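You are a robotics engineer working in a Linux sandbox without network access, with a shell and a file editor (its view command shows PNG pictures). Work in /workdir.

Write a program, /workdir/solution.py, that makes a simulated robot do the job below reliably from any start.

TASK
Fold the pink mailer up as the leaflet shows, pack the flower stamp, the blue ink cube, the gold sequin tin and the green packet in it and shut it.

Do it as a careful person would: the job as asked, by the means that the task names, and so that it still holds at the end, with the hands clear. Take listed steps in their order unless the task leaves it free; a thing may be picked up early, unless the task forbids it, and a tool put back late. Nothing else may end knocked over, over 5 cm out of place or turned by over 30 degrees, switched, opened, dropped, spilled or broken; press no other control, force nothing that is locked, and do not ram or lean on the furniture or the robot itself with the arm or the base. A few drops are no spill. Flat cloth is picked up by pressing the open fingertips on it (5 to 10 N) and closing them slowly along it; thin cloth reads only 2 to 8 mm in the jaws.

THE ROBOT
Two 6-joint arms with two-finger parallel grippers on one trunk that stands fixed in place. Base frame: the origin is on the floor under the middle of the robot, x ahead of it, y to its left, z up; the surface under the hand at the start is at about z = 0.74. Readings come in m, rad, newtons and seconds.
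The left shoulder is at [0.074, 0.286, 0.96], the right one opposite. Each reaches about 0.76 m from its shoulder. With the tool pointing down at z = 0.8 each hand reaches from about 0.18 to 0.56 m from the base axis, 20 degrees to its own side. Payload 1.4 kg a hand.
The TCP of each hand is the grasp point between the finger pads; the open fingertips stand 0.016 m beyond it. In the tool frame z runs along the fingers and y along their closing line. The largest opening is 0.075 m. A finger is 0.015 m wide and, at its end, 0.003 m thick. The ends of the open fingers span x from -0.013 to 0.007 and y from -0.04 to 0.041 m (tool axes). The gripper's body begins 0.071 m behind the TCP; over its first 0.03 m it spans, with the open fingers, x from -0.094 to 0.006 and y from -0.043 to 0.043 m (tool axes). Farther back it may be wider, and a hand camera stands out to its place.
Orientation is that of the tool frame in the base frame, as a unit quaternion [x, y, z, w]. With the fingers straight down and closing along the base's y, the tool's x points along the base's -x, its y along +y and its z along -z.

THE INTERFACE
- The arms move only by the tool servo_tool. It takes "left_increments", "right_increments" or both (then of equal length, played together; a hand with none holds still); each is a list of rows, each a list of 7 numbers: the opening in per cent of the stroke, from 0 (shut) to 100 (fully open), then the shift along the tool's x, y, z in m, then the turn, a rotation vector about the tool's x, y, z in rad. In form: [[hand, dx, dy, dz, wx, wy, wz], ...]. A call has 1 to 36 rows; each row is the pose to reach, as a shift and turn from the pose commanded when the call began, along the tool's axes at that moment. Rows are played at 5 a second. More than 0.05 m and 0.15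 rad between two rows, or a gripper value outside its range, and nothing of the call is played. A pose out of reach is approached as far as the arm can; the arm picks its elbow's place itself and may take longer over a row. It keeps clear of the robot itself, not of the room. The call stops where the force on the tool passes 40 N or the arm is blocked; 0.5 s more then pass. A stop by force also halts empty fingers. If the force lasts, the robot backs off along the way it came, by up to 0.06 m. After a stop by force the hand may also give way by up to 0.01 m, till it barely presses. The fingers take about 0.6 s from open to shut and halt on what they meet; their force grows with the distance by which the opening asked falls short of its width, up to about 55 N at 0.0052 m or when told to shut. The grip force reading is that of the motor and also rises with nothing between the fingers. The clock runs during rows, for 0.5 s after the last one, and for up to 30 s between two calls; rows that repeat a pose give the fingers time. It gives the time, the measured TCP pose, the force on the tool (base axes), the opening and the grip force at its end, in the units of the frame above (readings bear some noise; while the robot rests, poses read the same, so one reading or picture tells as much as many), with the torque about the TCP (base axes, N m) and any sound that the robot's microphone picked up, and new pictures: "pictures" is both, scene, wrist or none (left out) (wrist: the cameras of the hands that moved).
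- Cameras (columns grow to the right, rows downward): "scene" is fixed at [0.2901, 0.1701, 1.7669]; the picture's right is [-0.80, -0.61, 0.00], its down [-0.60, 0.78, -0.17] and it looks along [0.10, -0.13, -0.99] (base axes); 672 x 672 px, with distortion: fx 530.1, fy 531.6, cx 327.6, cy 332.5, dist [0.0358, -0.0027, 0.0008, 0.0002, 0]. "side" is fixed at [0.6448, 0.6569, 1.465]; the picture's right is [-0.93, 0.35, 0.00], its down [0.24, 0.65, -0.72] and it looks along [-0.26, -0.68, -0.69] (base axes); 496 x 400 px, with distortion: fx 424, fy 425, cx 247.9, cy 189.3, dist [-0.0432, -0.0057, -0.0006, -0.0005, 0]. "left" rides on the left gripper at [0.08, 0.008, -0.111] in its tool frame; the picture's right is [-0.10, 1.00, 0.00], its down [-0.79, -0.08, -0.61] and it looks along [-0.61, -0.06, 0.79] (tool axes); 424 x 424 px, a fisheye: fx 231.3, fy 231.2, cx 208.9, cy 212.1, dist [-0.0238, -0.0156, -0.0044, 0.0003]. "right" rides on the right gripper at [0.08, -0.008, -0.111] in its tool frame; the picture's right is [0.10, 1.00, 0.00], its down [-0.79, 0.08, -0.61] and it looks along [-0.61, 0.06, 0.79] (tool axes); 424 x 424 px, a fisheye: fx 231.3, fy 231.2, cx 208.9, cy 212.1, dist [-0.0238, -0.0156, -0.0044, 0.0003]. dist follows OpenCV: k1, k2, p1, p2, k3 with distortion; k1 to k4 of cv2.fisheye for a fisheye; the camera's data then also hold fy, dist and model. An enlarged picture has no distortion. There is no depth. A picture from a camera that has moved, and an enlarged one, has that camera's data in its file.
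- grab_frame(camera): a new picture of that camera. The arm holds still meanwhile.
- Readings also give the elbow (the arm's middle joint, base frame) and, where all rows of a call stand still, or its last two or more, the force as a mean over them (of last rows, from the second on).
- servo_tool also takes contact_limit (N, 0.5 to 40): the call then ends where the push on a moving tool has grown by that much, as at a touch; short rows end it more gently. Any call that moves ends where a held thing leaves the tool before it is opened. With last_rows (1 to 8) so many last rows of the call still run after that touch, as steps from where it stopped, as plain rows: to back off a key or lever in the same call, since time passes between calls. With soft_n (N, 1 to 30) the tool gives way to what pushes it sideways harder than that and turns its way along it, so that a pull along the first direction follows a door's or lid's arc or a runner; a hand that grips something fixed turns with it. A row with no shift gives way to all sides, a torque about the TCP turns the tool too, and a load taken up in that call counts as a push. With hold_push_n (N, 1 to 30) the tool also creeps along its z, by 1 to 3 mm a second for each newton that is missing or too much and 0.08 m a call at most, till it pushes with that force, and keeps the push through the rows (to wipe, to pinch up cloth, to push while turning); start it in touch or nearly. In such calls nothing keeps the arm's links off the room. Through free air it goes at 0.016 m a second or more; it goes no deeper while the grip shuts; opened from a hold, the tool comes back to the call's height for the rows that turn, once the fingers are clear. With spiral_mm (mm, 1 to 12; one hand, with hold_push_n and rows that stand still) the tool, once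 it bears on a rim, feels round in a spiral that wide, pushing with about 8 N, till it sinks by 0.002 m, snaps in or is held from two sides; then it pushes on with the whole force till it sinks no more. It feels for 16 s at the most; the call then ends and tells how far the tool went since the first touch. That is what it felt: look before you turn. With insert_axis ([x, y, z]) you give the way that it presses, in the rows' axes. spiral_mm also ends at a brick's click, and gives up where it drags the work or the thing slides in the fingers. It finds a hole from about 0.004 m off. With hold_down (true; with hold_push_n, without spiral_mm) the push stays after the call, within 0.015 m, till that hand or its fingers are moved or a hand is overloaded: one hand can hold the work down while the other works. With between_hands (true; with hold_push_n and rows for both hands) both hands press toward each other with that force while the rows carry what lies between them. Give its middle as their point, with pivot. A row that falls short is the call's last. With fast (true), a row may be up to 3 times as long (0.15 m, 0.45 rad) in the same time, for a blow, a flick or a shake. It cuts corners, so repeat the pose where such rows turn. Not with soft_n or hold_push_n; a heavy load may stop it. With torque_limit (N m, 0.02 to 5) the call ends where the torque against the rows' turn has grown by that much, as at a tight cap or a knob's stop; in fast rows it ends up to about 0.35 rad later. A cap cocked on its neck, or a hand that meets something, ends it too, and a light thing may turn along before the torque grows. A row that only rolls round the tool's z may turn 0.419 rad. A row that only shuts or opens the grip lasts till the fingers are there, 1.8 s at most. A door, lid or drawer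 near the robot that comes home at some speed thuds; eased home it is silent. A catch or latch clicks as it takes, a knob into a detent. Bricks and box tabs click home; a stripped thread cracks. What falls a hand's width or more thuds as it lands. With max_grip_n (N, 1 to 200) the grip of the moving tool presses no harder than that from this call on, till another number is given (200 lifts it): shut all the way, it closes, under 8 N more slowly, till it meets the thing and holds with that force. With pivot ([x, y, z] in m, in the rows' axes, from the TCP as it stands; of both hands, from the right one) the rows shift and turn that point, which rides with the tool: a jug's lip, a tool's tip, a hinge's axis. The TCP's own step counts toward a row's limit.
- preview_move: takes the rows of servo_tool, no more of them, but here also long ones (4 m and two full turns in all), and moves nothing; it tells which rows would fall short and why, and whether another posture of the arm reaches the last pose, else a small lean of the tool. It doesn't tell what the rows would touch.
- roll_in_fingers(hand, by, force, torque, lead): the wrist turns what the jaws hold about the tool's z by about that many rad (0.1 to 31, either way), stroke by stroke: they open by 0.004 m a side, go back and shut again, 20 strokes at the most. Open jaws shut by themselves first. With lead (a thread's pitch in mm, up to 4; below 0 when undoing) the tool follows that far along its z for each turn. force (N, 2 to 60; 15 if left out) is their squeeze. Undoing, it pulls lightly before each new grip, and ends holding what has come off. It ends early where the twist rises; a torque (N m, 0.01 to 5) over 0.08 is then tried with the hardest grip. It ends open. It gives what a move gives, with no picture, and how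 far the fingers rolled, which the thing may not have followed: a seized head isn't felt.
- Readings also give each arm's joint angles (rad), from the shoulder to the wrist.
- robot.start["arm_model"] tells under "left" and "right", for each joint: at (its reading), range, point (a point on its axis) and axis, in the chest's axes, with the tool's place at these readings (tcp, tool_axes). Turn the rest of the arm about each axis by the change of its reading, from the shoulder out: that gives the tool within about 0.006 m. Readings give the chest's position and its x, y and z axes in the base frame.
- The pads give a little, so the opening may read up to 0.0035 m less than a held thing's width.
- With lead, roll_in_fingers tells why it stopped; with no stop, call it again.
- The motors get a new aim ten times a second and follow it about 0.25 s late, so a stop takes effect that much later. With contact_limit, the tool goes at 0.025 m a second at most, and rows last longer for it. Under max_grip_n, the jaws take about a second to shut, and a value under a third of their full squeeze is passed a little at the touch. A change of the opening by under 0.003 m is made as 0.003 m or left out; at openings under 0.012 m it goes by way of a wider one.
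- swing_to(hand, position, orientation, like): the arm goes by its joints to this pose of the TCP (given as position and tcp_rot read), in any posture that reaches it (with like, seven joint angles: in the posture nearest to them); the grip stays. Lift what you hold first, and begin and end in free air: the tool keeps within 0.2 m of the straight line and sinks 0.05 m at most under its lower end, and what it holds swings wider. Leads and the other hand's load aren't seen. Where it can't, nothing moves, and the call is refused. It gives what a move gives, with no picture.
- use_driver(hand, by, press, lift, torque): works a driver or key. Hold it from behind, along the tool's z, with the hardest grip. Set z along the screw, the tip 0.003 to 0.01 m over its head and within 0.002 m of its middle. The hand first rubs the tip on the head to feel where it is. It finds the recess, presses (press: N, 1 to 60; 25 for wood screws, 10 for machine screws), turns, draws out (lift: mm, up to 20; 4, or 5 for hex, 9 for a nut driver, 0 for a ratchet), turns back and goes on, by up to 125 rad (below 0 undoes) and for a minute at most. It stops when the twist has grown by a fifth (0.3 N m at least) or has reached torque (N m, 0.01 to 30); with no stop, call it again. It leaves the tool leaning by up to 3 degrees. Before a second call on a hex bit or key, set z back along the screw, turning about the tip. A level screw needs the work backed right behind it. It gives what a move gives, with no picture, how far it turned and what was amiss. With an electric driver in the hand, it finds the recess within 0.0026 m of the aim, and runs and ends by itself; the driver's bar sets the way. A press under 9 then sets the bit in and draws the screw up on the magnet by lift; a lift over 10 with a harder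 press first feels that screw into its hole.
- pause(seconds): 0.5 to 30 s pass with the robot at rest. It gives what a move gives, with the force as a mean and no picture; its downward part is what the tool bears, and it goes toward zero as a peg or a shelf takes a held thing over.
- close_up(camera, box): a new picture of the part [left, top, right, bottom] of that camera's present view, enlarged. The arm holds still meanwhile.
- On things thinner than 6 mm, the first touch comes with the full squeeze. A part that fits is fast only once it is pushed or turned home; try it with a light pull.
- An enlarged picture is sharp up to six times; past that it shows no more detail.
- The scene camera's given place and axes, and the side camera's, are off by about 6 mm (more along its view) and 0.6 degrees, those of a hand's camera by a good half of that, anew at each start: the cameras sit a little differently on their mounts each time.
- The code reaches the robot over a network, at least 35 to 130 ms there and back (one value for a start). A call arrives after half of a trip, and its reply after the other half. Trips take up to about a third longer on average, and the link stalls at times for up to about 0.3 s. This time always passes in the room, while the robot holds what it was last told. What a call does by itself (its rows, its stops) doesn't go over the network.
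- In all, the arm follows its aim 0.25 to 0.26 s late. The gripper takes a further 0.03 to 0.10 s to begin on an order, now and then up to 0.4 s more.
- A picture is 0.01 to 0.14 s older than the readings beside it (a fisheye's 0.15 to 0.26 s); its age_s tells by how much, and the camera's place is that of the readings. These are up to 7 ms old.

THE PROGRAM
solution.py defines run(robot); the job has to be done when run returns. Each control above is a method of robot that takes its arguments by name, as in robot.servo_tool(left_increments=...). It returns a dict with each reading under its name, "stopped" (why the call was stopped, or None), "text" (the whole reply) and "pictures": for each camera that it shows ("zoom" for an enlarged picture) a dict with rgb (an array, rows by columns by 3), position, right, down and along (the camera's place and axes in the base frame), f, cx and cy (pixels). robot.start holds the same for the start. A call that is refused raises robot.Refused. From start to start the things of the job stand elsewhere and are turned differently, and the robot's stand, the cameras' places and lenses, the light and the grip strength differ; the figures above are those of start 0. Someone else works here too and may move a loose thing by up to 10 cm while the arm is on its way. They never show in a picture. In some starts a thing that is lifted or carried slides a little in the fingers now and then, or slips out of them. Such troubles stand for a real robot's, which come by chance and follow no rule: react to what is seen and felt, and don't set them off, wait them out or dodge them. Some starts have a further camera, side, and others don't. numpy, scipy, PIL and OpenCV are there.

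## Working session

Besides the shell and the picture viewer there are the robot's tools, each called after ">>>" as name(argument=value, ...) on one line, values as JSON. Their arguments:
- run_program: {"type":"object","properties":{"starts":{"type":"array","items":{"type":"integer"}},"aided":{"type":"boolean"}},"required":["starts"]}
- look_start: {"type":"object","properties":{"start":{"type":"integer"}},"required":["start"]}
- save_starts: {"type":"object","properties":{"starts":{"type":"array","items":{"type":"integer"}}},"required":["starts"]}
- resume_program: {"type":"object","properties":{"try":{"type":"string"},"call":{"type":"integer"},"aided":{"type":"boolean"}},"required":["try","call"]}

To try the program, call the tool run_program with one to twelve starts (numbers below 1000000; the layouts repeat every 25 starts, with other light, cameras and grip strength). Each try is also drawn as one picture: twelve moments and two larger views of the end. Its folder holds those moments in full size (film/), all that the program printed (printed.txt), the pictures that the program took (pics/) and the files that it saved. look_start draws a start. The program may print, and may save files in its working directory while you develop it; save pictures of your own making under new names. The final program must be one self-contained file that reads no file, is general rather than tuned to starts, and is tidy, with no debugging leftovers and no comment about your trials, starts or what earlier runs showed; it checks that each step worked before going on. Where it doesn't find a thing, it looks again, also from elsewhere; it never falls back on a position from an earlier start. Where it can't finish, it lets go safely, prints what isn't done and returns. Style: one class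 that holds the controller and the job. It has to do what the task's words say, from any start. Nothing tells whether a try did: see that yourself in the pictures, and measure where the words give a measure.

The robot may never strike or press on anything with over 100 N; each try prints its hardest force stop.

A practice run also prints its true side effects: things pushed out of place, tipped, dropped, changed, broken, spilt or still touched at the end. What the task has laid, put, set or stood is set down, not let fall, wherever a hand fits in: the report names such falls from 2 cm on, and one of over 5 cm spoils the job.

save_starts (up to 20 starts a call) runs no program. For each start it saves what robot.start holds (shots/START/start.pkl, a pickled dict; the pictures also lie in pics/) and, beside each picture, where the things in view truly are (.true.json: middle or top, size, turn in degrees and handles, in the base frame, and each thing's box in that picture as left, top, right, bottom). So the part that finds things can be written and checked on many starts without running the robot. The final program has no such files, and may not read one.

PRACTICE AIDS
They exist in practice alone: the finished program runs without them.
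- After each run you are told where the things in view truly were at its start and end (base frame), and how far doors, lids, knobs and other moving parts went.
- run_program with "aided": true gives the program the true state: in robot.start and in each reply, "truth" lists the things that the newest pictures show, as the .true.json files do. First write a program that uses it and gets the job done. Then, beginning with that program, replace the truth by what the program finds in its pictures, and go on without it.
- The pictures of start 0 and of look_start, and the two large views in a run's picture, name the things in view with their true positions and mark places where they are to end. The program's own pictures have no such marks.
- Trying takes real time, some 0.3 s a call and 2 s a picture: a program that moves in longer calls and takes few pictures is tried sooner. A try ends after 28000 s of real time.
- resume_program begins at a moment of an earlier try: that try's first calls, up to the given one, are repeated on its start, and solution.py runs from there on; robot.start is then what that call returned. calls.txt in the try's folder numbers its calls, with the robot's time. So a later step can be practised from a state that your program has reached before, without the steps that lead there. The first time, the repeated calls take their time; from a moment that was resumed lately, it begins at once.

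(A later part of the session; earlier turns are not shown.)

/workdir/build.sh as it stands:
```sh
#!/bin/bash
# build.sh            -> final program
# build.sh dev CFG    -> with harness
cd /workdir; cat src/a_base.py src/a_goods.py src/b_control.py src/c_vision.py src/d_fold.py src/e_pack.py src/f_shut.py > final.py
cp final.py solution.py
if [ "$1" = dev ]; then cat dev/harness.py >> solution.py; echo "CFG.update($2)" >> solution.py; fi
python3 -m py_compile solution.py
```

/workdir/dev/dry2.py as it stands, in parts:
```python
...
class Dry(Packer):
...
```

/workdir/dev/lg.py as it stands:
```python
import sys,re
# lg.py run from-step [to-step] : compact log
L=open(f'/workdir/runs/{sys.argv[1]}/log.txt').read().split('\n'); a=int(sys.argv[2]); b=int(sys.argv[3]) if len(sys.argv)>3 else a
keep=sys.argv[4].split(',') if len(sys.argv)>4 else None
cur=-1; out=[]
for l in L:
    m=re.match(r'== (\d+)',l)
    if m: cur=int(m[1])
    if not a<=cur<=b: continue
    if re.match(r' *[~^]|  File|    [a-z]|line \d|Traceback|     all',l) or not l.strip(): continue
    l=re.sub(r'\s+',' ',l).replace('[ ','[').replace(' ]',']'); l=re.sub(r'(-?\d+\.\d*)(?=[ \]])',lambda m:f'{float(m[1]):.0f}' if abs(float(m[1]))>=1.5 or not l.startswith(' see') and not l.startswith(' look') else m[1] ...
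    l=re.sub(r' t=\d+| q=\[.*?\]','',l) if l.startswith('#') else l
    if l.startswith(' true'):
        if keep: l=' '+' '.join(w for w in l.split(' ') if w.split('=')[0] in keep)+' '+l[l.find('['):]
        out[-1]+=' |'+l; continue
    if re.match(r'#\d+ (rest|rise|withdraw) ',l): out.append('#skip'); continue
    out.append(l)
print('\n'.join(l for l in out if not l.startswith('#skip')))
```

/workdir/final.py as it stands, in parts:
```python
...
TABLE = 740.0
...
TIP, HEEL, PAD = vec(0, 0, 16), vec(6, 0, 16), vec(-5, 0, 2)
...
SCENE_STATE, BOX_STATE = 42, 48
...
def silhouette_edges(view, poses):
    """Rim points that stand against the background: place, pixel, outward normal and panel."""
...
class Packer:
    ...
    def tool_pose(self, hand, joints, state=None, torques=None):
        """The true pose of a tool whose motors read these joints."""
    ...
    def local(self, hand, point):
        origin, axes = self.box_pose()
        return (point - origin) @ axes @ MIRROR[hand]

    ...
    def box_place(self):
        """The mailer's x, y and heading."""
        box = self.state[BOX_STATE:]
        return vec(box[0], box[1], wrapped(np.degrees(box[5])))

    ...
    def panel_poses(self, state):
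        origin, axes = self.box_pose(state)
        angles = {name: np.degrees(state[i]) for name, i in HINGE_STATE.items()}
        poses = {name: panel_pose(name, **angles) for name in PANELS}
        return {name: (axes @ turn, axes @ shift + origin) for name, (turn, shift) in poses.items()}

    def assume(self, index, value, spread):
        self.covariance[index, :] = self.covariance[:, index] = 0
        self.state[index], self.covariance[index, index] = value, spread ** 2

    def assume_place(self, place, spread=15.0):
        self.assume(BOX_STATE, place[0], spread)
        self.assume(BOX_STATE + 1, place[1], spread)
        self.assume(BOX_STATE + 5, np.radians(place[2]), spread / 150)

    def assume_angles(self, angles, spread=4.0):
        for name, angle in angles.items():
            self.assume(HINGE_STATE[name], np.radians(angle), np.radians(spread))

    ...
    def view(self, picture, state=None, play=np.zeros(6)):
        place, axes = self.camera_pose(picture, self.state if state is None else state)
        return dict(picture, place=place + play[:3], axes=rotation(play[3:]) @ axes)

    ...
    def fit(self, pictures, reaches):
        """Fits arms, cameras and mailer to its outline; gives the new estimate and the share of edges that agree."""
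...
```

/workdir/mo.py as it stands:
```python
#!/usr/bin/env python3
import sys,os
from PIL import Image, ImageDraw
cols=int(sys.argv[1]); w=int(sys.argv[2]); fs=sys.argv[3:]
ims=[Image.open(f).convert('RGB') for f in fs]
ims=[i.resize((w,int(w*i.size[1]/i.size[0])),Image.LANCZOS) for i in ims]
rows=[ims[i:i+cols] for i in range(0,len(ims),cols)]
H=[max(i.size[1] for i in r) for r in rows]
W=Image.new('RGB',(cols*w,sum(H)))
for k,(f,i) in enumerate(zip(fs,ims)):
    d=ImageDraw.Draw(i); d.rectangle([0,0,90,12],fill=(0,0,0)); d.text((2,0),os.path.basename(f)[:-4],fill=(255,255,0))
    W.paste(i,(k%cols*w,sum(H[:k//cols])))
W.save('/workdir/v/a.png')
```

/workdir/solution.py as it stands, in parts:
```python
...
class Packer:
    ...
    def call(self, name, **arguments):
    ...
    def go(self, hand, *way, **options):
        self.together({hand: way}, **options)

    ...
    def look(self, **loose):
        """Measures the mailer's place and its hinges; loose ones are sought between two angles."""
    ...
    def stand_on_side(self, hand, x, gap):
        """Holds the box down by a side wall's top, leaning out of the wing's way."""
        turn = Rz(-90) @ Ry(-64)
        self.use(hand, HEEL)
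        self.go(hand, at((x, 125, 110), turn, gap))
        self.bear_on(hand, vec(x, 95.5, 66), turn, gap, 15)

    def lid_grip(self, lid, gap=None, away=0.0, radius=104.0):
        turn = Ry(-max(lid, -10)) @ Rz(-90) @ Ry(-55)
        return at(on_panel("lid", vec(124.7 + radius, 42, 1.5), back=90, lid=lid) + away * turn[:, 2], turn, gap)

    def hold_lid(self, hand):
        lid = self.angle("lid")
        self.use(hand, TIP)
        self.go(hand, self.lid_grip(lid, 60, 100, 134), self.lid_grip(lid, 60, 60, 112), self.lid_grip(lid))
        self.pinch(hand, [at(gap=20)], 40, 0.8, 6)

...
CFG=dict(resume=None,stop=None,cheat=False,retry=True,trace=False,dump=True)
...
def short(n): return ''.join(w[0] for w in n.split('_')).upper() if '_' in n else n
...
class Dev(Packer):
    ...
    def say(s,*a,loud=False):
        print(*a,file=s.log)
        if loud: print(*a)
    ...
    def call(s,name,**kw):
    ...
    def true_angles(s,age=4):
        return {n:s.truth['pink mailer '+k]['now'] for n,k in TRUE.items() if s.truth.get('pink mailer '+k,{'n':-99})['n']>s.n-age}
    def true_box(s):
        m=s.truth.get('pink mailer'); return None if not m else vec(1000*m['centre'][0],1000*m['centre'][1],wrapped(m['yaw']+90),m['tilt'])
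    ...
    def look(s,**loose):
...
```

```bash
cd /workdir && python3 dev/lg.py 096_start21 16 16 lid,tuck,RW,LW,RT,RO,RI,back; ls runs/096_start21/pics | head -80; python3 dev/lg.py 095_start21 14 15 lid,tuck,RW,LW,RT,LT,back
```

```text
== 16 shutting the lid @376 t=608 real=0
#377 stand_on_side r tip=[0 -127 110] err=[0 -2 0] rot=0 F=[0 1 -1] gap=60 | LW=90 RO=90 RT=91 RI=88 RW=89 [420 74 8 0]
#378 bear_on r tip=[0 -96 76] err=[0 0 2] rot=0 F=[-2 -1 2] gap=60 | back=90 LW=90 RO=90 RT=91 RI=88 RW=89 [420 74 8 0]
#379 bear_on r tip=[-3 -96 64] err=[-3 -0 -2] rot=0 F=[0 1 6] gap=60 | back=90 LW=90 RO=90 RT=91 RI=88 RW=89 [420 74 8 0]
#380 bear_on r tip=[-8 -97 61] err=[-8 -2 -5] rot=1 F=[0 1 11] gap=60 | back=90 LW=90 RO=90 RT=91 RI=88 RW=89 [420 74 8 0]
#381 bear_on r tip=[-10 -95 61] err=[-10 0 -5] rot=2 F=[1 0 14] gap=60 | back=90 LW=90 RO=90 RT=91 RI=88 RW=89 [420 74 8 0]
#382 bend_tuck l tip=[60 53 217] err=[-1 1 1] rot=0 F=[-1 0 0] gap=50 | back=90 LW=90 RO=90 RT=91 RI=88 RW=89 [420 74 8 0]
#383 pinch l tip=[60 53 216] err=[0 1 1] rot=0 F=[1 0 1] gap=2 | back=90 LW=90 RO=90 RT=91 RI=88 RW=89 [420 74 8 0]
#384 bend_tuck l tip=[48 50 189] err=[-1 -2 5] rot=1 F=[-1 2 1] gap=2 | back=88 lid=-6 tuck=92 LW=90 RO=90 RT=91 RI=88 RW=89 [420 74 8 0]
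#385 bend_tuck l tip=[56 52 209] err=[1 -0 1] rot=1 F=[-1 0 -1] gap=2 | back=89 lid=-6 tuck=44 LW=90 RO=90 RT=91 RI=88 RW=89 [420 74 8 0]
#386 bend_tuck l tip=[56 51 209] err=[0 -1 0] rot=0 F=[1 0 -0] gap=20 | back=89 lid=-3 tuck=44 LW=90 RO=90 RT=91 RI=88 RW=89 [420 74 8 0]
#387 bend_tuck l tip=[31 108 240] err=[1 0 -3] rot=0 F=[1 0 -0] gap=20 | back=89 lid=-3 tuck=44 LW=90 RO=90 RT=91 RI=88 RW=89 [420 74 8 0]
 look23 #390 share=0.88 box=[411 69 8] d=[-9 -5 -0.2] tilt=0.0 lid=-4/-3 tuck=43/44 LT=84/94 RT=82/91 RW=101/89
#391 close_lid l tip=[84 -5 218] err=[0 -0 -1] rot=0 F=[3 -1 1] gap=75 | back=89 lid=-3 tuck=44 LW=90 RO=90 RT=91 RI=88 RW=89 [420 74 8 0]
#392 close_lid l tip=[25 -4 184] err=[8 1 -2] rot=2 F=[2 1 1] gap=75 | back=90 lid=14 tuck=65 LW=90 RO=90 RT=92 RI=88 RW=92 [420 74 8 0]
#393 close_lid l tip=[3 -7 148] err=[14 -2 -3] rot=3 F=[1 -0 2] gap=75 | back=91 lid=14 tuck=46 LW=90 RO=90 RT=95 RI=86 RW=92 [420 74 8 0]
#394 close_lid l tip=[6 -6 140] err=[18 -1 0] rot=4 F=[2 -0 0] gap=68 | back=91 lid=14 tuck=46 LW=90 RO=90 RT=95 RI=86 RW=92 [419 73 9 0]
#395 close_lid l tip=[7 -6 136] err=[14 -1 -0] rot=3 F=[2 -1 1] gap=62 | back=91 lid=14 tuck=48 LW=90 RO=90 RT=95 RI=86 RW=92 [418 73 9 0]
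#396 close_lid l tip=[12 -6 136] err=[22 -1 2] rot=5 F=[3 1 2] gap=51 | back=91 lid=12 tuck=51 LW=90 RO=90 RT=95 RI=85 RW=91 [416 72 11 0]
#397 close_lid l tip=[16 -5 135] err=[20 -0 4] rot=5 F=[3 -2 6] gap=46 | back=91 lid=8 tuck=59 LW=90 RO=90 RT=95 RI=85 RW=91 [412 71 11 0]
#398 close_lid l tip=[14 2 132] err=[44 7 49] rot=16 F=[17 -1 15] gap=45 | back=90 lid=16 tuck=97 LW=90 RO=90 RT=96 RI=85 RW=93 [393 73 14 1]
#399 close_lid l tip=[-16 -16 109] err=[35 -11 22] rot=9 F=[-3 5 20] gap=67 | back=90 lid=15 tuck=93 LW=90 RO=90 RT=95 RI=85 RW=93 [390 71 13 0]
#400 close_lid l tip=[-15 -16 99] err=[40 -11 23] rot=10 F=[-3 5 22] gap=67 | back=87 lid=25 tuck=88 LW=90 RO=90 RT=95 RI=85 RW=96 [398 74 10 0]
#401 close_lid l tip=[-8 -19 94] err=[48 -14 27] rot=13 F=[-4 4 22] gap=67 | back=88 lid=29 tuck=87 LW=90 RO=90 RT=95 RI=85 RW=97 [410 76 5 0]
#402 close_lid l tip=[-6 -18 90] err=[49 -14 30] rot=14 F=[-6 7 25] gap=67 | back=85 lid=33 tuck=86 LW=90 RO=90 RT=95 RI=85 RW=96 [411 77 5 1]
 STOP 406 stopped in row 7 (left hand): the held thing left the tool; the commanded pose is now the measured one
#407 close_lid l tip=[-45 -6 141] err=[1 -1 -1] rot=0 F=[1 0 -1] gap=65 | back=91 lid=10 tuck=53 LW=90 RO=90 RT=94 RI=86 RW=89 [364 88 -2 0]
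 look24 #412 share=0.89 box=[353 86 -2] d=[-11 -3 0.3] tilt=0.0 lid=34/8 tuck=89/53 LT=83/93 RT=81/94 RI=91/86 RW=102/89
RuntimeError: the lid does not stay shut
426_right.json
426_right.png
427_right.json
427_right.png
427_scene.json
427_scene.png
428_right.json
428_right.png
428_scene.json
428_scene.png
429_right.json
429_right.png
429_scene.json
429_scene.png
430_right.json
430_right.png
430_scene.json
430_scene.png
431_right.json
431_right.png
431_scene.json
431_scene.png
432_left.json
432_left.png
432_scene.json
432_scene.png
433_left.json
433_left.png
433_scene.json
433_scene.png
434_left.json
434_left.png
434_scene.json
434_scene.png
435_left.json
435_left.png
435_scene.json
435_scene.png
436_left.json
436_left.png
436_scene.json
436_scene.png
437_left.json
437_left.png
437_scene.json
437_scene.png
438_scene.json
438_scene.png
439_left.json
439_left.png
440_right.json
440_right.png
441_left.json
441_left.png
441_scene.json
441_scene.png
442_left.json
442_left.png
442_scene.json
442_scene.png
443_left.json
443_left.png
443_scene.json
443_scene.png
444_left.json
444_left.png
444_scene.json
444_scene.png
445_left.json
445_left.png
445_scene.json
445_scene.png
446_left.json
446_left.png
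446_scene.json
446_scene.png
447_left.json
447_left.png
447_scene.json
447_scene.png
== 14 the right wing @336 t=535 real=0
#337 stand_on_side r tip=[-3 -127 111] err=[2 -2 1] rot=0 F=[-0 -1 2] gap=60 | lid=-24 LT=93 RT=91 [415 69 8 0]
#338 bear_on r tip=[-6 -96 74] err=[-1 -1 -0] rot=0 F=[1 -0 0] gap=60 | back=89 lid=-24 LT=93 RT=91 [415 69 8 0]
#339 bear_on r tip=[-10 -94 64] err=[-5 0 -2] rot=0 F=[2 -0 6] gap=60 | back=89 lid=-24 LT=93 RT=91 [415 69 8 0]
#340 bear_on r tip=[-13 -95 62] err=[-8 -1 -4] rot=1 F=[1 0 12] gap=60 | back=89 lid=-24 LT=93 RT=91 [415 69 8 0]
#341 bear_on r tip=[-15 -94 61] err=[-10 0 -5] rot=2 F=[0 0 15] gap=60 | back=89 lid=-24 LT=93 RT=91 [415 69 8 0]
#342 hold_lid l tip=[99 41 161] err=[-1 -1 -1] rot=0 F=[1 1 0] gap=59 | back=89 lid=-24 LT=93 RT=91 [415 69 8 0]
#343 pinch l tip=[89 40 164] err=[-11 -2 2] rot=3 F=[-2 1 2] gap=2 | back=89 lid=-13 LT=93 RT=91 [416 69 8 0]
#344 fold_wing l tip=[49 41 168] err=[-2 -1 -0] rot=1 F=[-2 -0 -1] gap=2 | back=89 lid=6 LT=93 RT=92 RW=-2 [412 69 10 1]
#346 fold_wing r tip=[75 -122 139] err=[1 0 -1] rot=0 F=[-0 0 -0] gap=0 | back=90 lid=6 LT=93 RT=91 RW=-2 [413 70 9 0]
#347 fold_wing r tip=[38 -55 136] err=[2 -4 0] rot=1 F=[-2 -2 -1] gap=0 | back=90 lid=6 LT=93 RT=91 RW=152 [417 73 9 1]
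#349 fold_wing r tip=[16 -171 133] err=[-1 1 -1] rot=0 F=[-1 -0 -0] gap=0 | back=90 lid=6 LT=93 RT=91 RW=89 [417 73 9 1]
#350 fold_wing l tip=[63 41 168] err=[1 -1 -1] rot=0 F=[-2 0 -0] gap=2 | back=90 LT=93 RT=91 RW=89 [418 71 8 1]
#351 release l tip=[61 41 167] err=[-1 -1 -2] rot=0 F=[2 1 0] gap=32 | back=90 LT=93 RT=91 RW=89 [417 71 8 0]
 look21 #356 share=0.90 box=[408 69 8] d=[-9 -2 0.3] tilt=0.0 lid=2/0 LT=86/93 RT=78/91 RW=100/89
== 15 the left wing @356 t=571 real=101
#357 stand_on_side l tip=[-5 127 110] err=[-0 2 -0] rot=0 F=[-1 -1 0] gap=60 | LT=93 RT=91 RW=89 [417 71 8 0]
#358 bear_on l tip=[-6 94 75] err=[-1 -1 1] rot=0 F=[-0 0 0] gap=60 | back=90 LT=93 RT=91 RW=89 [417 71 8 0]
#359 bear_on l tip=[-7 94 65] err=[-2 -1 -1] rot=0 F=[-0 -0 6] gap=60 | back=90 LT=93 RT=91 RW=89 [417 71 8 0]
#360 bear_on l tip=[-9 94 63] err=[-4 -1 -3] rot=1 F=[2 -2 10] gap=60 | back=90 LT=93 RT=91 RW=89 [417 73 9 0]
#361 bear_on l tip=[-10 94 62] err=[-5 -1 -4] rot=1 F=[0 -2 16] gap=60 | back=90 LT=94 RT=91 RW=89 [417 73 9 0]
#362 hold_lid r tip=[56 -42 169] err=[-2 0 1] rot=0 F=[-0 0 1] gap=60 | back=90 LT=95 RT=91 RW=89 [417 73 9 0]
#363 pinch r tip=[57 -42 168] err=[-1 -0 -0] rot=0 F=[-1 -0 -1] gap=2 | back=90 lid=2 LT=95 RT=91 RW=89 [417 73 9 0]
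#364 fold_wing r tip=[49 -42 168] err=[-1 -0 0] rot=1 F=[-4 -1 0] gap=2 | back=89 lid=6 LT=95 LW=-20 RT=91 RW=89 [416 72 7 0]
#366 fold_wing l tip=[86 128 141] err=[12 6 1] rot=3 F=[4 6 3] gap=0 | back=90 lid=5 LT=94 LW=-34 RT=91 RW=89 [416 70 8 0]
#367 fold_wing l tip=[38 52 138] err=[2 1 1] rot=1 F=[-1 1 0] gap=0 | back=90 lid=6 LT=94 LW=154 RT=91 RW=89 [422 70 8 0]
#369 fold_wing l tip=[15 173 134] err=[-1 1 -0] rot=0 F=[-1 -0 0] gap=0 | back=90 lid=6 LT=94 LW=90 RT=91 RW=89 [421 71 8 0]
#370 fold_wing r tip=[62 -42 169] err=[0 -0 1] rot=0 F=[-2 1 0] gap=2 | back=90 LT=94 LW=90 RT=91 RW=89 [420 74 8 0]
#371 release r tip=[62 -42 167] err=[0 -0 -2] rot=0 F=[1 -0 -0] gap=32 | back=90 LT=94 LW=90 RT=91 RW=89 [420 74 8 0]
 look22 #376 share=0.90 box=[411 72 8] d=[-9 -2 0.3] tilt=0.0 lid=-0/0 LT=85/94 LW=87/90 RT=77/91 RW=101/89
```

View /workdir/runs/096_start21/film.png

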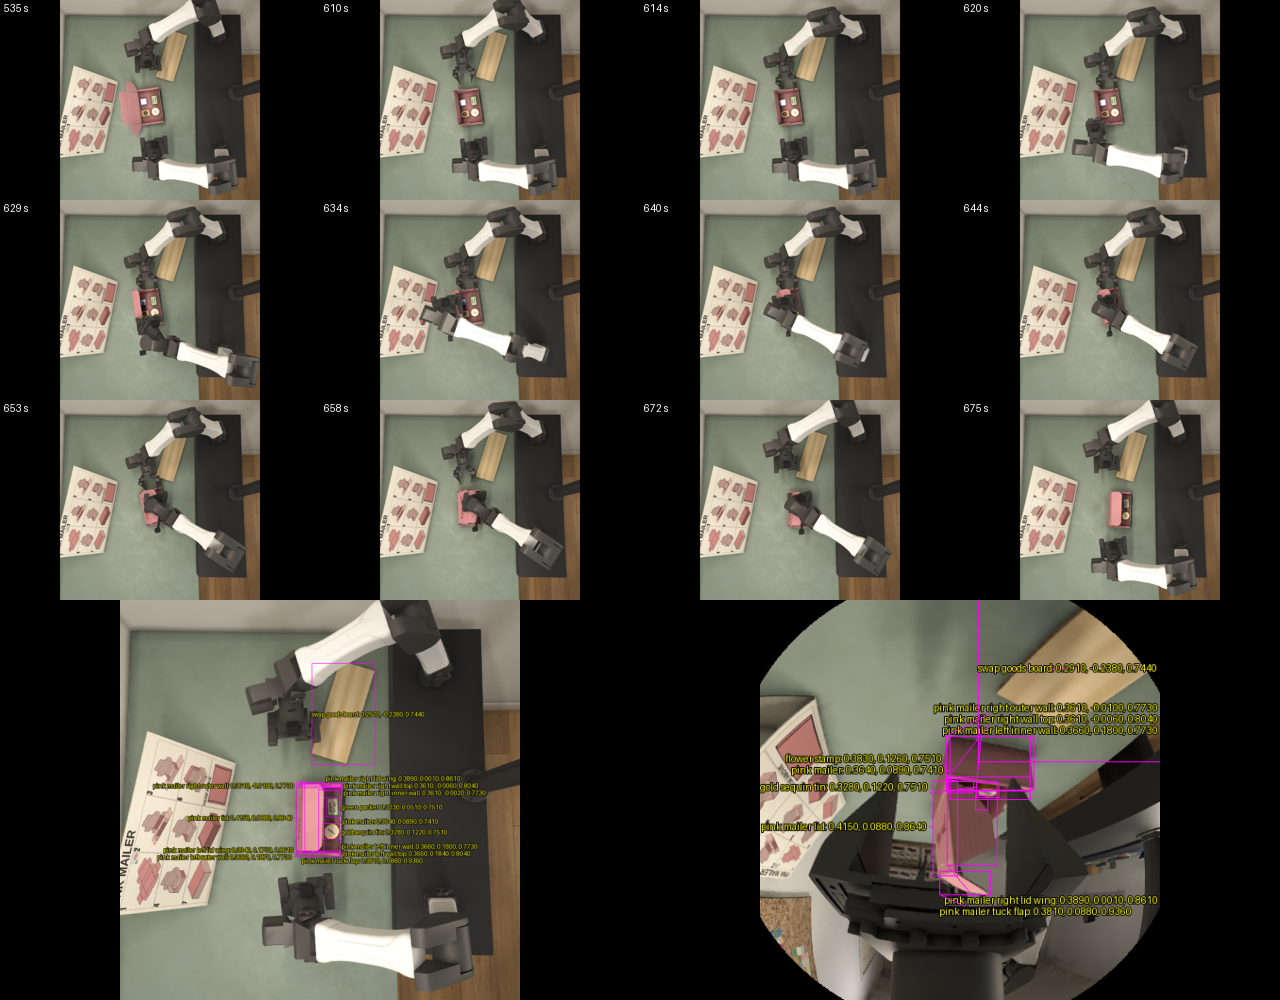

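```bash
cd /workdir && cat > dev/exp1.py <<'EOF'

class Exp(Dev):
    def tell(s,tag):
        s.call('grab_frame',camera='scene')
        t=s.true_angles(2)
        s.say(tag,' '.join(f'{short(n)}={t[n]:.1f}' for n in ('back','lid','right_wing','left_wing','right_outer','right_top','right_inner','left_outer','left_top','left_inner','right_back_ear') if n in t),s.true_box(),'F',np.array(s.reading['left_contact_force']),loud=True)
    def run(s):
        s.tell('start')
        s.hold_lid('left')
        for a in (8,14,20,26):
            s.go('left',s.lid_grip(a),dwell=1); s.tell(f'free {a}')
        s.call('close_up',camera='right',box=[120,60,320,260])
        s.go('left',s.lid_grip(4),dwell=1)
        s.look()
        s.stand_on_side('right',0,60); s.tell('stand')
        for a in (8,14,20,26,34):
            s.go('left',s.lid_grip(a),dwell=1); s.tell(f'stand {a}')
            if a in (14,26): s.call('close_up',camera='right',box=[112,100,312,300])
def run(robot): Exp(robot).run()
EOF
cat > exp.sh <<'EOF'
#!/bin/bash
# exp.sh FILE CFG
cd /workdir; ./build.sh dev "$2"; cat $1 >> solution.py; python3 -m py_compile solution.py
EOF
chmod +x exp.sh; ./exp.sh dev/exp1.py "resume=('095_start21',16),retry=False"
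```

```text
(no output)
```

>>> resume_program(try="095_start21", call=376, aided=true)

```text
start 21: the program ran to its end; ended at 635 s after 34 calls; force stops 0; side effects: swap box lid is still touched; swap box flap is still touched; swap box right dust is still touched; swap box right roll is still touched; picture: runs/097_start21/film.png
truly, at the start (base frame, m): pink mailer middle [0.281, 0.224, 0.741], turned -58.0 degrees; flower stamp middle [0.259, -0.343, 0.757], turned -11.0 degrees; pink mailer inside top [0.284, 0.226, 0.743], turned -58.0 degrees; blue ink cube middle [0.28, -0.273, 0.757], turned -25.0 degrees; gold sequin tin middle [0.302, -0.202, 0.757], turned -17.0 degrees; green packet middle [0.323, -0.132, 0.757], turned -13.0 degrees; pink mailer right front ear middle [0.269, 0.071, 0.741], turned to -0.0 degrees (shut 90.0, open 0.0); pink mailer right outer wall middle [0.351, 0.114, 0.741], turned to 0.0 degrees (shut 90.0, open 0.0); pink mailer right wall top middle [0.37, 0.085, 0.741], turned to 0.0 degrees (shut 90.0, open 0.0); swap goods board middle [0.291, -0.238, 0.744], turned -17.0 degrees; pink mailer right inner wall middle [0.388, 0.056, 0.741], turned to 0.0 degrees (shut 90.0, open 0.0); pink mailer front wall middle [0.203, 0.174, 0.741], turned to 0.0 degrees (shut 90.0, open 0.0); pink mailer right back ear middle [0.424, 0.17, 0.741], turned to 0.0 degrees (shut 90.0, open 0.0); pink mailer back wall middle [0.36, 0.274, 0.741], turned to -0.0 degrees (shut 90.0, open 0.0); pink mailer left front ear middle [0.138, 0.278, 0.741], turned to -0.0 degrees (shut 90.0, open 0.0); pink mailer left outer wall middle [0.211, 0.334, 0.741], turned to 0.0 degrees (shut 90.0, open 0.0)
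truly, at the end (base frame, m): pink mailer middle [0.421, 0.073, 0.742], turned -81.0 degrees; flower stamp middle [0.449, 0.113, 0.752], turned 9.0 degrees; pink mailer inside top [0.425, 0.074, 0.743], turned -81.0 degrees; gold sequin tin middle [0.389, 0.103, 0.752], turned -33.0 degrees; green packet middle [0.397, 0.035, 0.751], turned -80.0 degrees; pink mailer right wall top middle [0.436, -0.021, 0.804], turned to 95.0 degrees (shut 90.0, open 0.0); pink mailer right lid wing middle [0.443, -0.007, 0.844], turned to 99.1 degrees (shut 90.0, open 0.0); pink mailer right outer wall middle [0.437, -0.024, 0.773], turned to 89.6 degrees (shut 90.0, open 0.0); pink mailer right inner wall middle [0.436, -0.017, 0.773], turned to 85.3 degrees (shut 90.0, open 0.0); pink mailer left lid wing middle [0.416, 0.161, 0.844], turned to 90.3 degrees (shut 90.0, open 0.0); pink mailer tuck flap middle [0.403, 0.071, 0.929], turned to 1.0 degrees (shut 90.0, open 0.0); pink mailer lid middle [0.45, 0.078, 0.855], turned to 32.1 degrees (shut 90.0, open 0.0); pink mailer left wall top middle [0.406, 0.167, 0.804], turned to 93.5 degrees (shut 90.0, open 0.0); pink mailer front wall middle [0.36, 0.064, 0.773], turned to 90.2 degrees (shut 90.0, open 0.0); pink mailer back wall middle [0.482, 0.083, 0.773], turned to 90.1 degrees (shut 90.0, open 0.0); pink mailer left inner wall middle [0.406, 0.164, 0.773], turned to 85.8 degrees (shut 90.0, open 0.0)
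truly, parts that move: pink mailer right front ear turns from 90 (shut) to 0 (open) degrees: -0 at the start, -0 to -0 on the way, -0 at the end; pink mailer right outer wall turns from 90 (shut) to 0 (open) degrees: 0 at the start, 0 to 89.9 on the way, 89.6 at the end; pink mailer right wall top turns from 90 (shut) to 0 (open) degrees: 0 at the start, 0 to 95.3 on the way, 95 at the end; pink mailer right inner wall turns from 90 (shut) to 0 (open) degrees: 0 at the start, 0 to 88.3 on the way, 85.3 at the end; pink mailer front wall turns from 90 (shut) to 0 (open) degrees: 0 at the start, 0 to 90.2 on the way, 90.2 at the end; pink mailer right back ear turns from 90 (shut) to 0 (open) degrees: 0 at the start, 0 to 0 on the way, 0 at the end; pink mailer back wall turns from 90 (shut) to 0 (open) degrees: -0 at the start, -0 to 90.7 on the way, 90.1 at the end; pink mailer left front ear turns from 90 (shut) to 0 (open) degrees: -0 at the start, -0 to 89.5 on the way, 89.5 at the end
start lid=0.1 RW=88.9 LW=90.4 RO=89.6 RT=91.1 RI=88.2 LO=89.6 LT=93.6 LI=85.7 [420.  74.   8.   0.] F [-1.1 -0.3 -0.7]
free 8 back=90.4 lid=7.3 RW=88.9 LW=90.4 RO=89.6 RT=91.1 LO=89.6 LT=93.6 LI=85.7 [421.  74.   9.   0.] F [1.  0.4 1.4]
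free 14 back=90.4 lid=13.1 RW=88.9 LW=90.4 RO=89.6 RT=91.1 LO=89.6 LT=93.6 LI=85.7 [421.  75.   9.   0.] F [0.6 0.5 1.2]
free 20 back=90.6 lid=18.7 RW=88.9 LW=90.4 RO=89.6 RT=91.1 LO=89.6 LT=93.6 LI=85.7 [421.  75.   9.   0.] F [0.4 0.  1.2]
free 26 back=90.7 lid=24.6 RW=88.9 LW=90.4 RO=89.6 RT=91.1 LO=89.6 LT=93.6 LI=85.7 [421.  75.   9.   0.] F [ 0.6 -1.   1.8]
  look23 #392 share=0.85 box=[413.5  73.5   8. ] d=[-9.5  0.5 -0. ] tilt=0.0 LT=85/94 RT=76/91 RW=102/89
stand back=90.7 lid=3.4 RW=89.0 LW=90.4 RO=89.9 RT=91.9 RI=88.3 LT=93.6 [423.  73.   8.   0.] F [ 1.2  0.7 -0.2]
stand 8 back=90.7 lid=6.4 RW=89.8 LW=90.4 RO=89.9 RT=92.0 RI=88.2 LT=93.6 [423.  73.   8.   0.] F [ 1.9 -1.8 -0.2]
stand 14 back=90.5 lid=12.3 RW=92.6 LW=90.4 RO=89.7 RT=94.7 RI=85.7 LT=93.6 [423.  73.   8.   0.] F [ 1.1 -1.   1.1]
stand 20 back=90.0 lid=14.8 RW=93.0 LW=90.4 RO=89.7 RT=95.3 RI=85.1 LT=93.6 [421.  73.   9.   1.] F [ 2.7 -0.1  3.6]
stand 26 back=89.4 lid=24.6 RW=97.6 LW=90.3 RO=89.6 RT=95.0 RI=85.3 LT=93.5 LI=85.8 [421.  73.   9.   0.] F [-0.5  0.5  0.7]
stand 34 back=90.1 lid=32.1 RW=99.1 LW=90.3 RO=89.6 RT=95.0 RI=85.3 LT=93.5 LI=85.8 [421.  73.   9.   0.] F [ 0.7 -0.4  1.2]
```

```bash
cd /workdir && ls runs/097_start21/pics | grep -v json | tr '\n' ' '; cat runs/097_start21/log.txt | grep -E '^#' | cut -c1-150 | tail -12; python3 mo.py 3 520 runs/097_start21/pics/*zoom*.png
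```

```text
427_right.png 428_scene.png 432_scene.png 434_scene.png 436_scene.png 438_scene.png 439_zoom.png 441_scene.png 442_left.png 443_right.png 449_scene.png 451_scene.png 453_scene.png 454_zoom.png 456_scene.png 458_scene.png 459_zoom.png 461_scene.png #386 t=619.0 run l tip=[ 16.3  41.2 157.8] err=[ 0.4 -0.8 -0.4] rot=0.4 F=[ 0.4 -1.1  1.8] gap=2.3 q=[ 12   6 133  -4  46 -65]
#389 t=620.7 run l tip=[ 54.7  39.9 167.6] err=[ 0.4 -2.1 -0.8] rot=0.2 F=[1.2 0.4 2.5] gap=2.3 q=[  8  23 102  31  38 -65]
#393 t=623.7 stand_on_side r tip=[   0.  -126.   109.9] err=[ 0.  -1.  -0.1] rot=0.3 F=[-1.1 -0.1  0.1] gap=59.3 q=[ 16  34 101  26  26 -72]
#394 t=624.9 bear_on r tip=[  0.9 -96.6  75.4] err=[ 0.9 -1.1  1.4] rot=0.2 F=[ 0.2 -0.2  1.2] gap=59.3 q=[ 20  38 104  11  27 -63]
#395 t=626.2 bear_on r tip=[ -3.6 -97.3  63.6] err=[-3.6 -1.8 -2.4] rot=0.8 F=[-0.4  0.1  6.2] gap=59.3 q=[ 20  39 105  10  27 -63]
#396 t=627.3 bear_on r tip=[ -7.3 -96.   61.4] err=[-7.3 -0.5 -4.6] rot=1.1 F=[0.2 0.3 9.6] gap=59.3 q=[ 20  39 106   9  27 -63]
#397 t=628.2 bear_on r tip=[ -8.8 -96.   60.3] err=[-8.8 -0.5 -5.7] rot=1.5 F=[-0.8 -0.3 14. ] gap=59.3 q=[ 20  40 106  10  26 -64]
#399 t=629.3 run l tip=[ 46.2  40.  166.5] err=[-0.8 -2.  -1.2] rot=0.8 F=[ 1.6 -2.  -0.2] gap=2.3 q=[  8  20 106  26  39 -65]
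#401 t=630.3 run l tip=[ 36.2  39.7 164.7] err=[-0.1 -2.3 -0.9] rot=0.8 F=[ 1.  -1.1  1.1] gap=2.3 q=[ 10  15 116  16  41 -65]
#404 t=631.9 run l tip=[ 29.2  40.4 164.1] err=[ 3.3 -1.6  1.7] rot=1.6 F=[ 2.7 -0.5  3.6] gap=3.5 q=[ 11  10 124   5  44 -64]
#406 t=633.5 run l tip=[ 15.7  40.4 158.7] err=[-0.2 -1.6  0.5] rot=1.4 F=[-0.4  0.6  0.7] gap=2.3 q=[ 12   7 132  -4  46 -65]
#409 t=634.8 run l tip=[  2.2  39.3 152.8] err=[-1.1 -2.7  1.9] rot=1.1 F=[ 0.6 -0.5  1.2] gap=2.3 q=[ 14   4 142 -17  49 -66]
```

View /workdir/v/a.png

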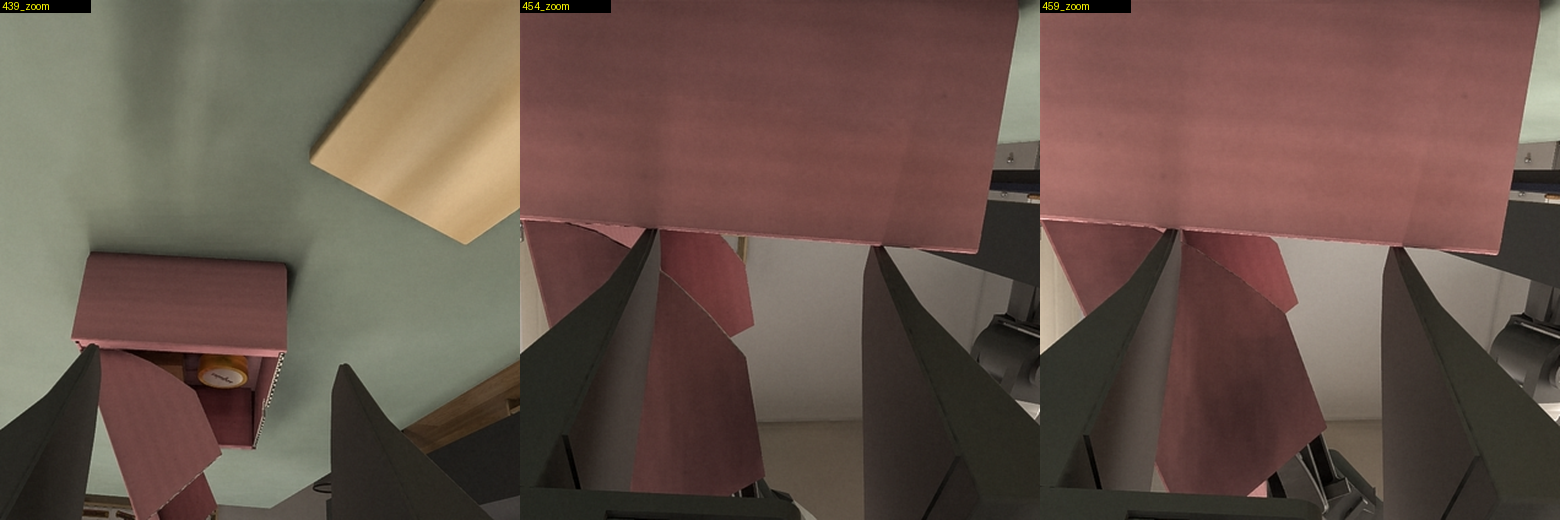

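```bash
cd /workdir && cat dev/dry2.py | head -60; ls dev
```

```text
import sys,pickle,collections
exec(open('/workdir/final.py').read())
np.set_printoptions(precision=1, suppress=True, linewidth=170)
class Fake:
    start=pickle.load(open('/workdir/shots/12/start.pkl','rb'))
class Dry(Packer):
    def __init__(s): Packer.__init__(s,Fake()); s.worst=collections.defaultdict(lambda:[0,999]); s.astray=set()
    def play(s,poses,options): pass
    def call(s,*a,**k): return {}
    def read_joints(s,h): return s.joints.get(h,Packer.read_joints(s,h))
    def check_grip(s,*a): pass
    def borne(s,h): return 0 if sys._getframe(1).f_code.co_name!='bear_on' else 50
    def lock_side(s,h): Packer.lock_side(s,h); return True
    def look(s,**loose):
        f=sys._getframe(1).f_code.co_name
        if f=='raise_wing' and loose: s.assume_angles({'left_wing':20})
        if f=='crease_front': s.assume_angles({'front':32})
        if f=='fold_ears' and loose: s.assume_angles({'back':70})
    def commands(s,hand,rows):
        f=sys._getframe(1)
        while f.f_code.co_name in('go','together','travel','<dictcomp>','pinch','bear_on'): f=f.f_back
        key=f.f_code.co_name+':'+hand[0]; q=s.joints[hand]
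        for tip,turn,gap,push in rows:
            q,short,askew=s.solve(hand,tip,turn,q); w=s.worst[key]; w[0]=max(w[0],askew if short<4 else 99); w[1]=min(w[1],(tip-190*turn[:,2])[0])
        return [(None,None,0)],q
    def report(s): return ' '.join(f'{k}={a:.0f}'+(f'/x{x:.0f}' if x<205 else '') for k,(a,x) in s.worst.items() if a>3 or x<205)
def trial(flat,fold,pack,first,last,start=None):
    d=Dry(); d.places=dict(flat=vec(*flat),fold=vec(*fold),pack=vec(*pack)); d.assume_place(vec(*(start or (flat if first<=2 else fold if first<=8 else pack))))
    if first>2: d.assume_angles(dict(front=32,back=88,lid=-19))
    if first>8: d.assume_angles(dict(front=90,back=90))
    d.rest(*HANDS); d.worst.clear(); d.joints={h:d.solve(h,*d.aim(h),vec(0,.7,1.6,.9,1.57,0))[0] for h in HANDS}
    try:
        for t,f,*a in d.steps()[first:last]: f(*a)
    except RuntimeError as e: return 'ERR '+str(e)+' '+d.report()
    return d.report()
if __name__=='__main__':
    print('all',trial((380,120,8),(410,120,5),(405,60,8),2,99))
    for flat in[(320,120,8),(320,200,8),(320,120,28),(320,200,28),(350,160,20),(390,110,-4),(390,200,-4),(390,200,28),(390,110,28)]: print('flat',flat,trial(flat,(410,120,5),(405,60,8),2,3))
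    for fold in[(395,110,-5),(395,110,15),(395,200,-5),(395,200,15),(420,110,-5),(420,110,15),(420,200,-5),(420,200,15),(410,160,5)]: print('fold',fold,trial((370,fold[1],8),fold,(405,60,8),2,9))
    for pack in[(405,60,8),(405,120,8),(390,60,8),(390,90,8)]: print('pack',pack,trial((370,120,8),(410,120,5),pack,9,99))
c1.py
dry.py
dry2.py
dry3.py
dry4.py
e1.py
e10.py
e11.py
e12.py
e13.py
e14.py
e15.py
e16.py
e17.py
e18.py
e19.py
e2.py
e20.py
e21.py
e22.py
e23.py
e24.py
e25.py
e26.py
e27.py
e28.py
e29.py
e3.py
e30.py
e31.py
e32.py
e33.py
e34.py
e35.py
e36.py
e37.py
e38.py
e39.py
e4.py
e40.py
e41.py
e42.py
e43.py
e44.py
e45.py
e46.py
e47.py
e48.py
e49.py
e5.py
e50.py
e51.py
e52.py
e53.py
e54.py
e55.py
e56.py
e57.py
e58.py
e59.py
e6.py
e60.py
e7.py
e8.py
e9.py
est.py
exp1.py
g0.py
g1.py
g2.py
g3.py
g4.py
g5.py
g6.py
g7.py
g8.py
g9.py
geo.py
harness.py
help.py
kin.py
lay.py
lg.py
lib.py
model.py
old_solution.py
prim.py
prim2.py
prim3.py
prim4.py
prim5.py
probe.py
t1.py
util.py
wall.py
```

```bash
cd /workdir && cat > dev/h1.py <<'EOF'
import sys; sys.argv=sys.argv[:4]
exec(open('/workdir/dev/dry2.py').read().split("def trial")[0])
def load(run,k):
    L=pickle.load(open(f'/workdir/runs/{run}/look_{k:02d}.pkl','rb'))
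    for p in L['pics']:
        c=cv2.GaussianBlur(p['rgb'].astype(np.float32),(0,0),0.7); l=c.sum(2); p.update(colour=c,light=l,pink=(l-3*c[...,1])/(l+40))
    d=Dry(); d.chains=L['chains']; d.state,d.covariance=(a.copy() for a in L['before']); return d,L
def draw(d,pics,name,state=None):
    out=[]
    for p in pics:
        im=cv2.resize(p['rgb'][...,::-1].copy(),None,fx=2,fy=2,interpolation=cv2.INTER_CUBIC); v=d.view(p,state)
        _,px,_,_=silhouette_edges(v,d.panel_poses(d.state if state is None else state))
        for x,y in px: cv2.circle(im,(int(round(2*x+.5)),int(round(2*y+.5))),1,(0,255,255),-1)
        if p['camera']=='scene':
            c=np.round(2*px.mean(0)).astype(int); im=cv2.resize(im[max(0,c[1]-141):c[1]+141,max(0,c[0]-141):c[0]+141],(848,848),interpolation=cv2.INTER_NEAREST)
        out.append(im)
    cv2.imwrite(name,np.hstack(out))
def tip(d,p,spot=HEEL):
    h=p['camera']; t,R=d.tool_pose(h,p['joints']); return d.local(h,t+R@spot)
if __name__=='__main__':
    d,L=load(sys.argv[1],int(sys.argv[2])); r=L['pics'][2]
    print('before',tip(d,r),d.box_place()); b=d.state.copy(),d.covariance.copy()
    d.state=L['after'].copy(); print('after',tip(d,r),d.box_place()); draw(d,L['pics'],'/workdir/v/a.png')
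    d.covariance=b[1]
    d.assume_angles(L['true'],0.3); d.assume_place(d.box_place(),20); d.assume(BOX_STATE+2,TABLE,10)
    d.state,_,sh=d.fit([r],(20,14,10,6,4,3,3)); print('right only',tip(d,r),d.box_place(),d.state[BOX_STATE+2],sh)
EOF
./build.sh; python3 dev/h1.py 096_start21 23
```

```text
before [-11.   95.2  60.7] [410.6  72.5   8.3]
after [-9.8 91.7 61.9] [411.   68.6   7.8]
right only [-8.6 93.2 66. ] [410.1  69.9   7.7] 736.0021138831188 0.75
```

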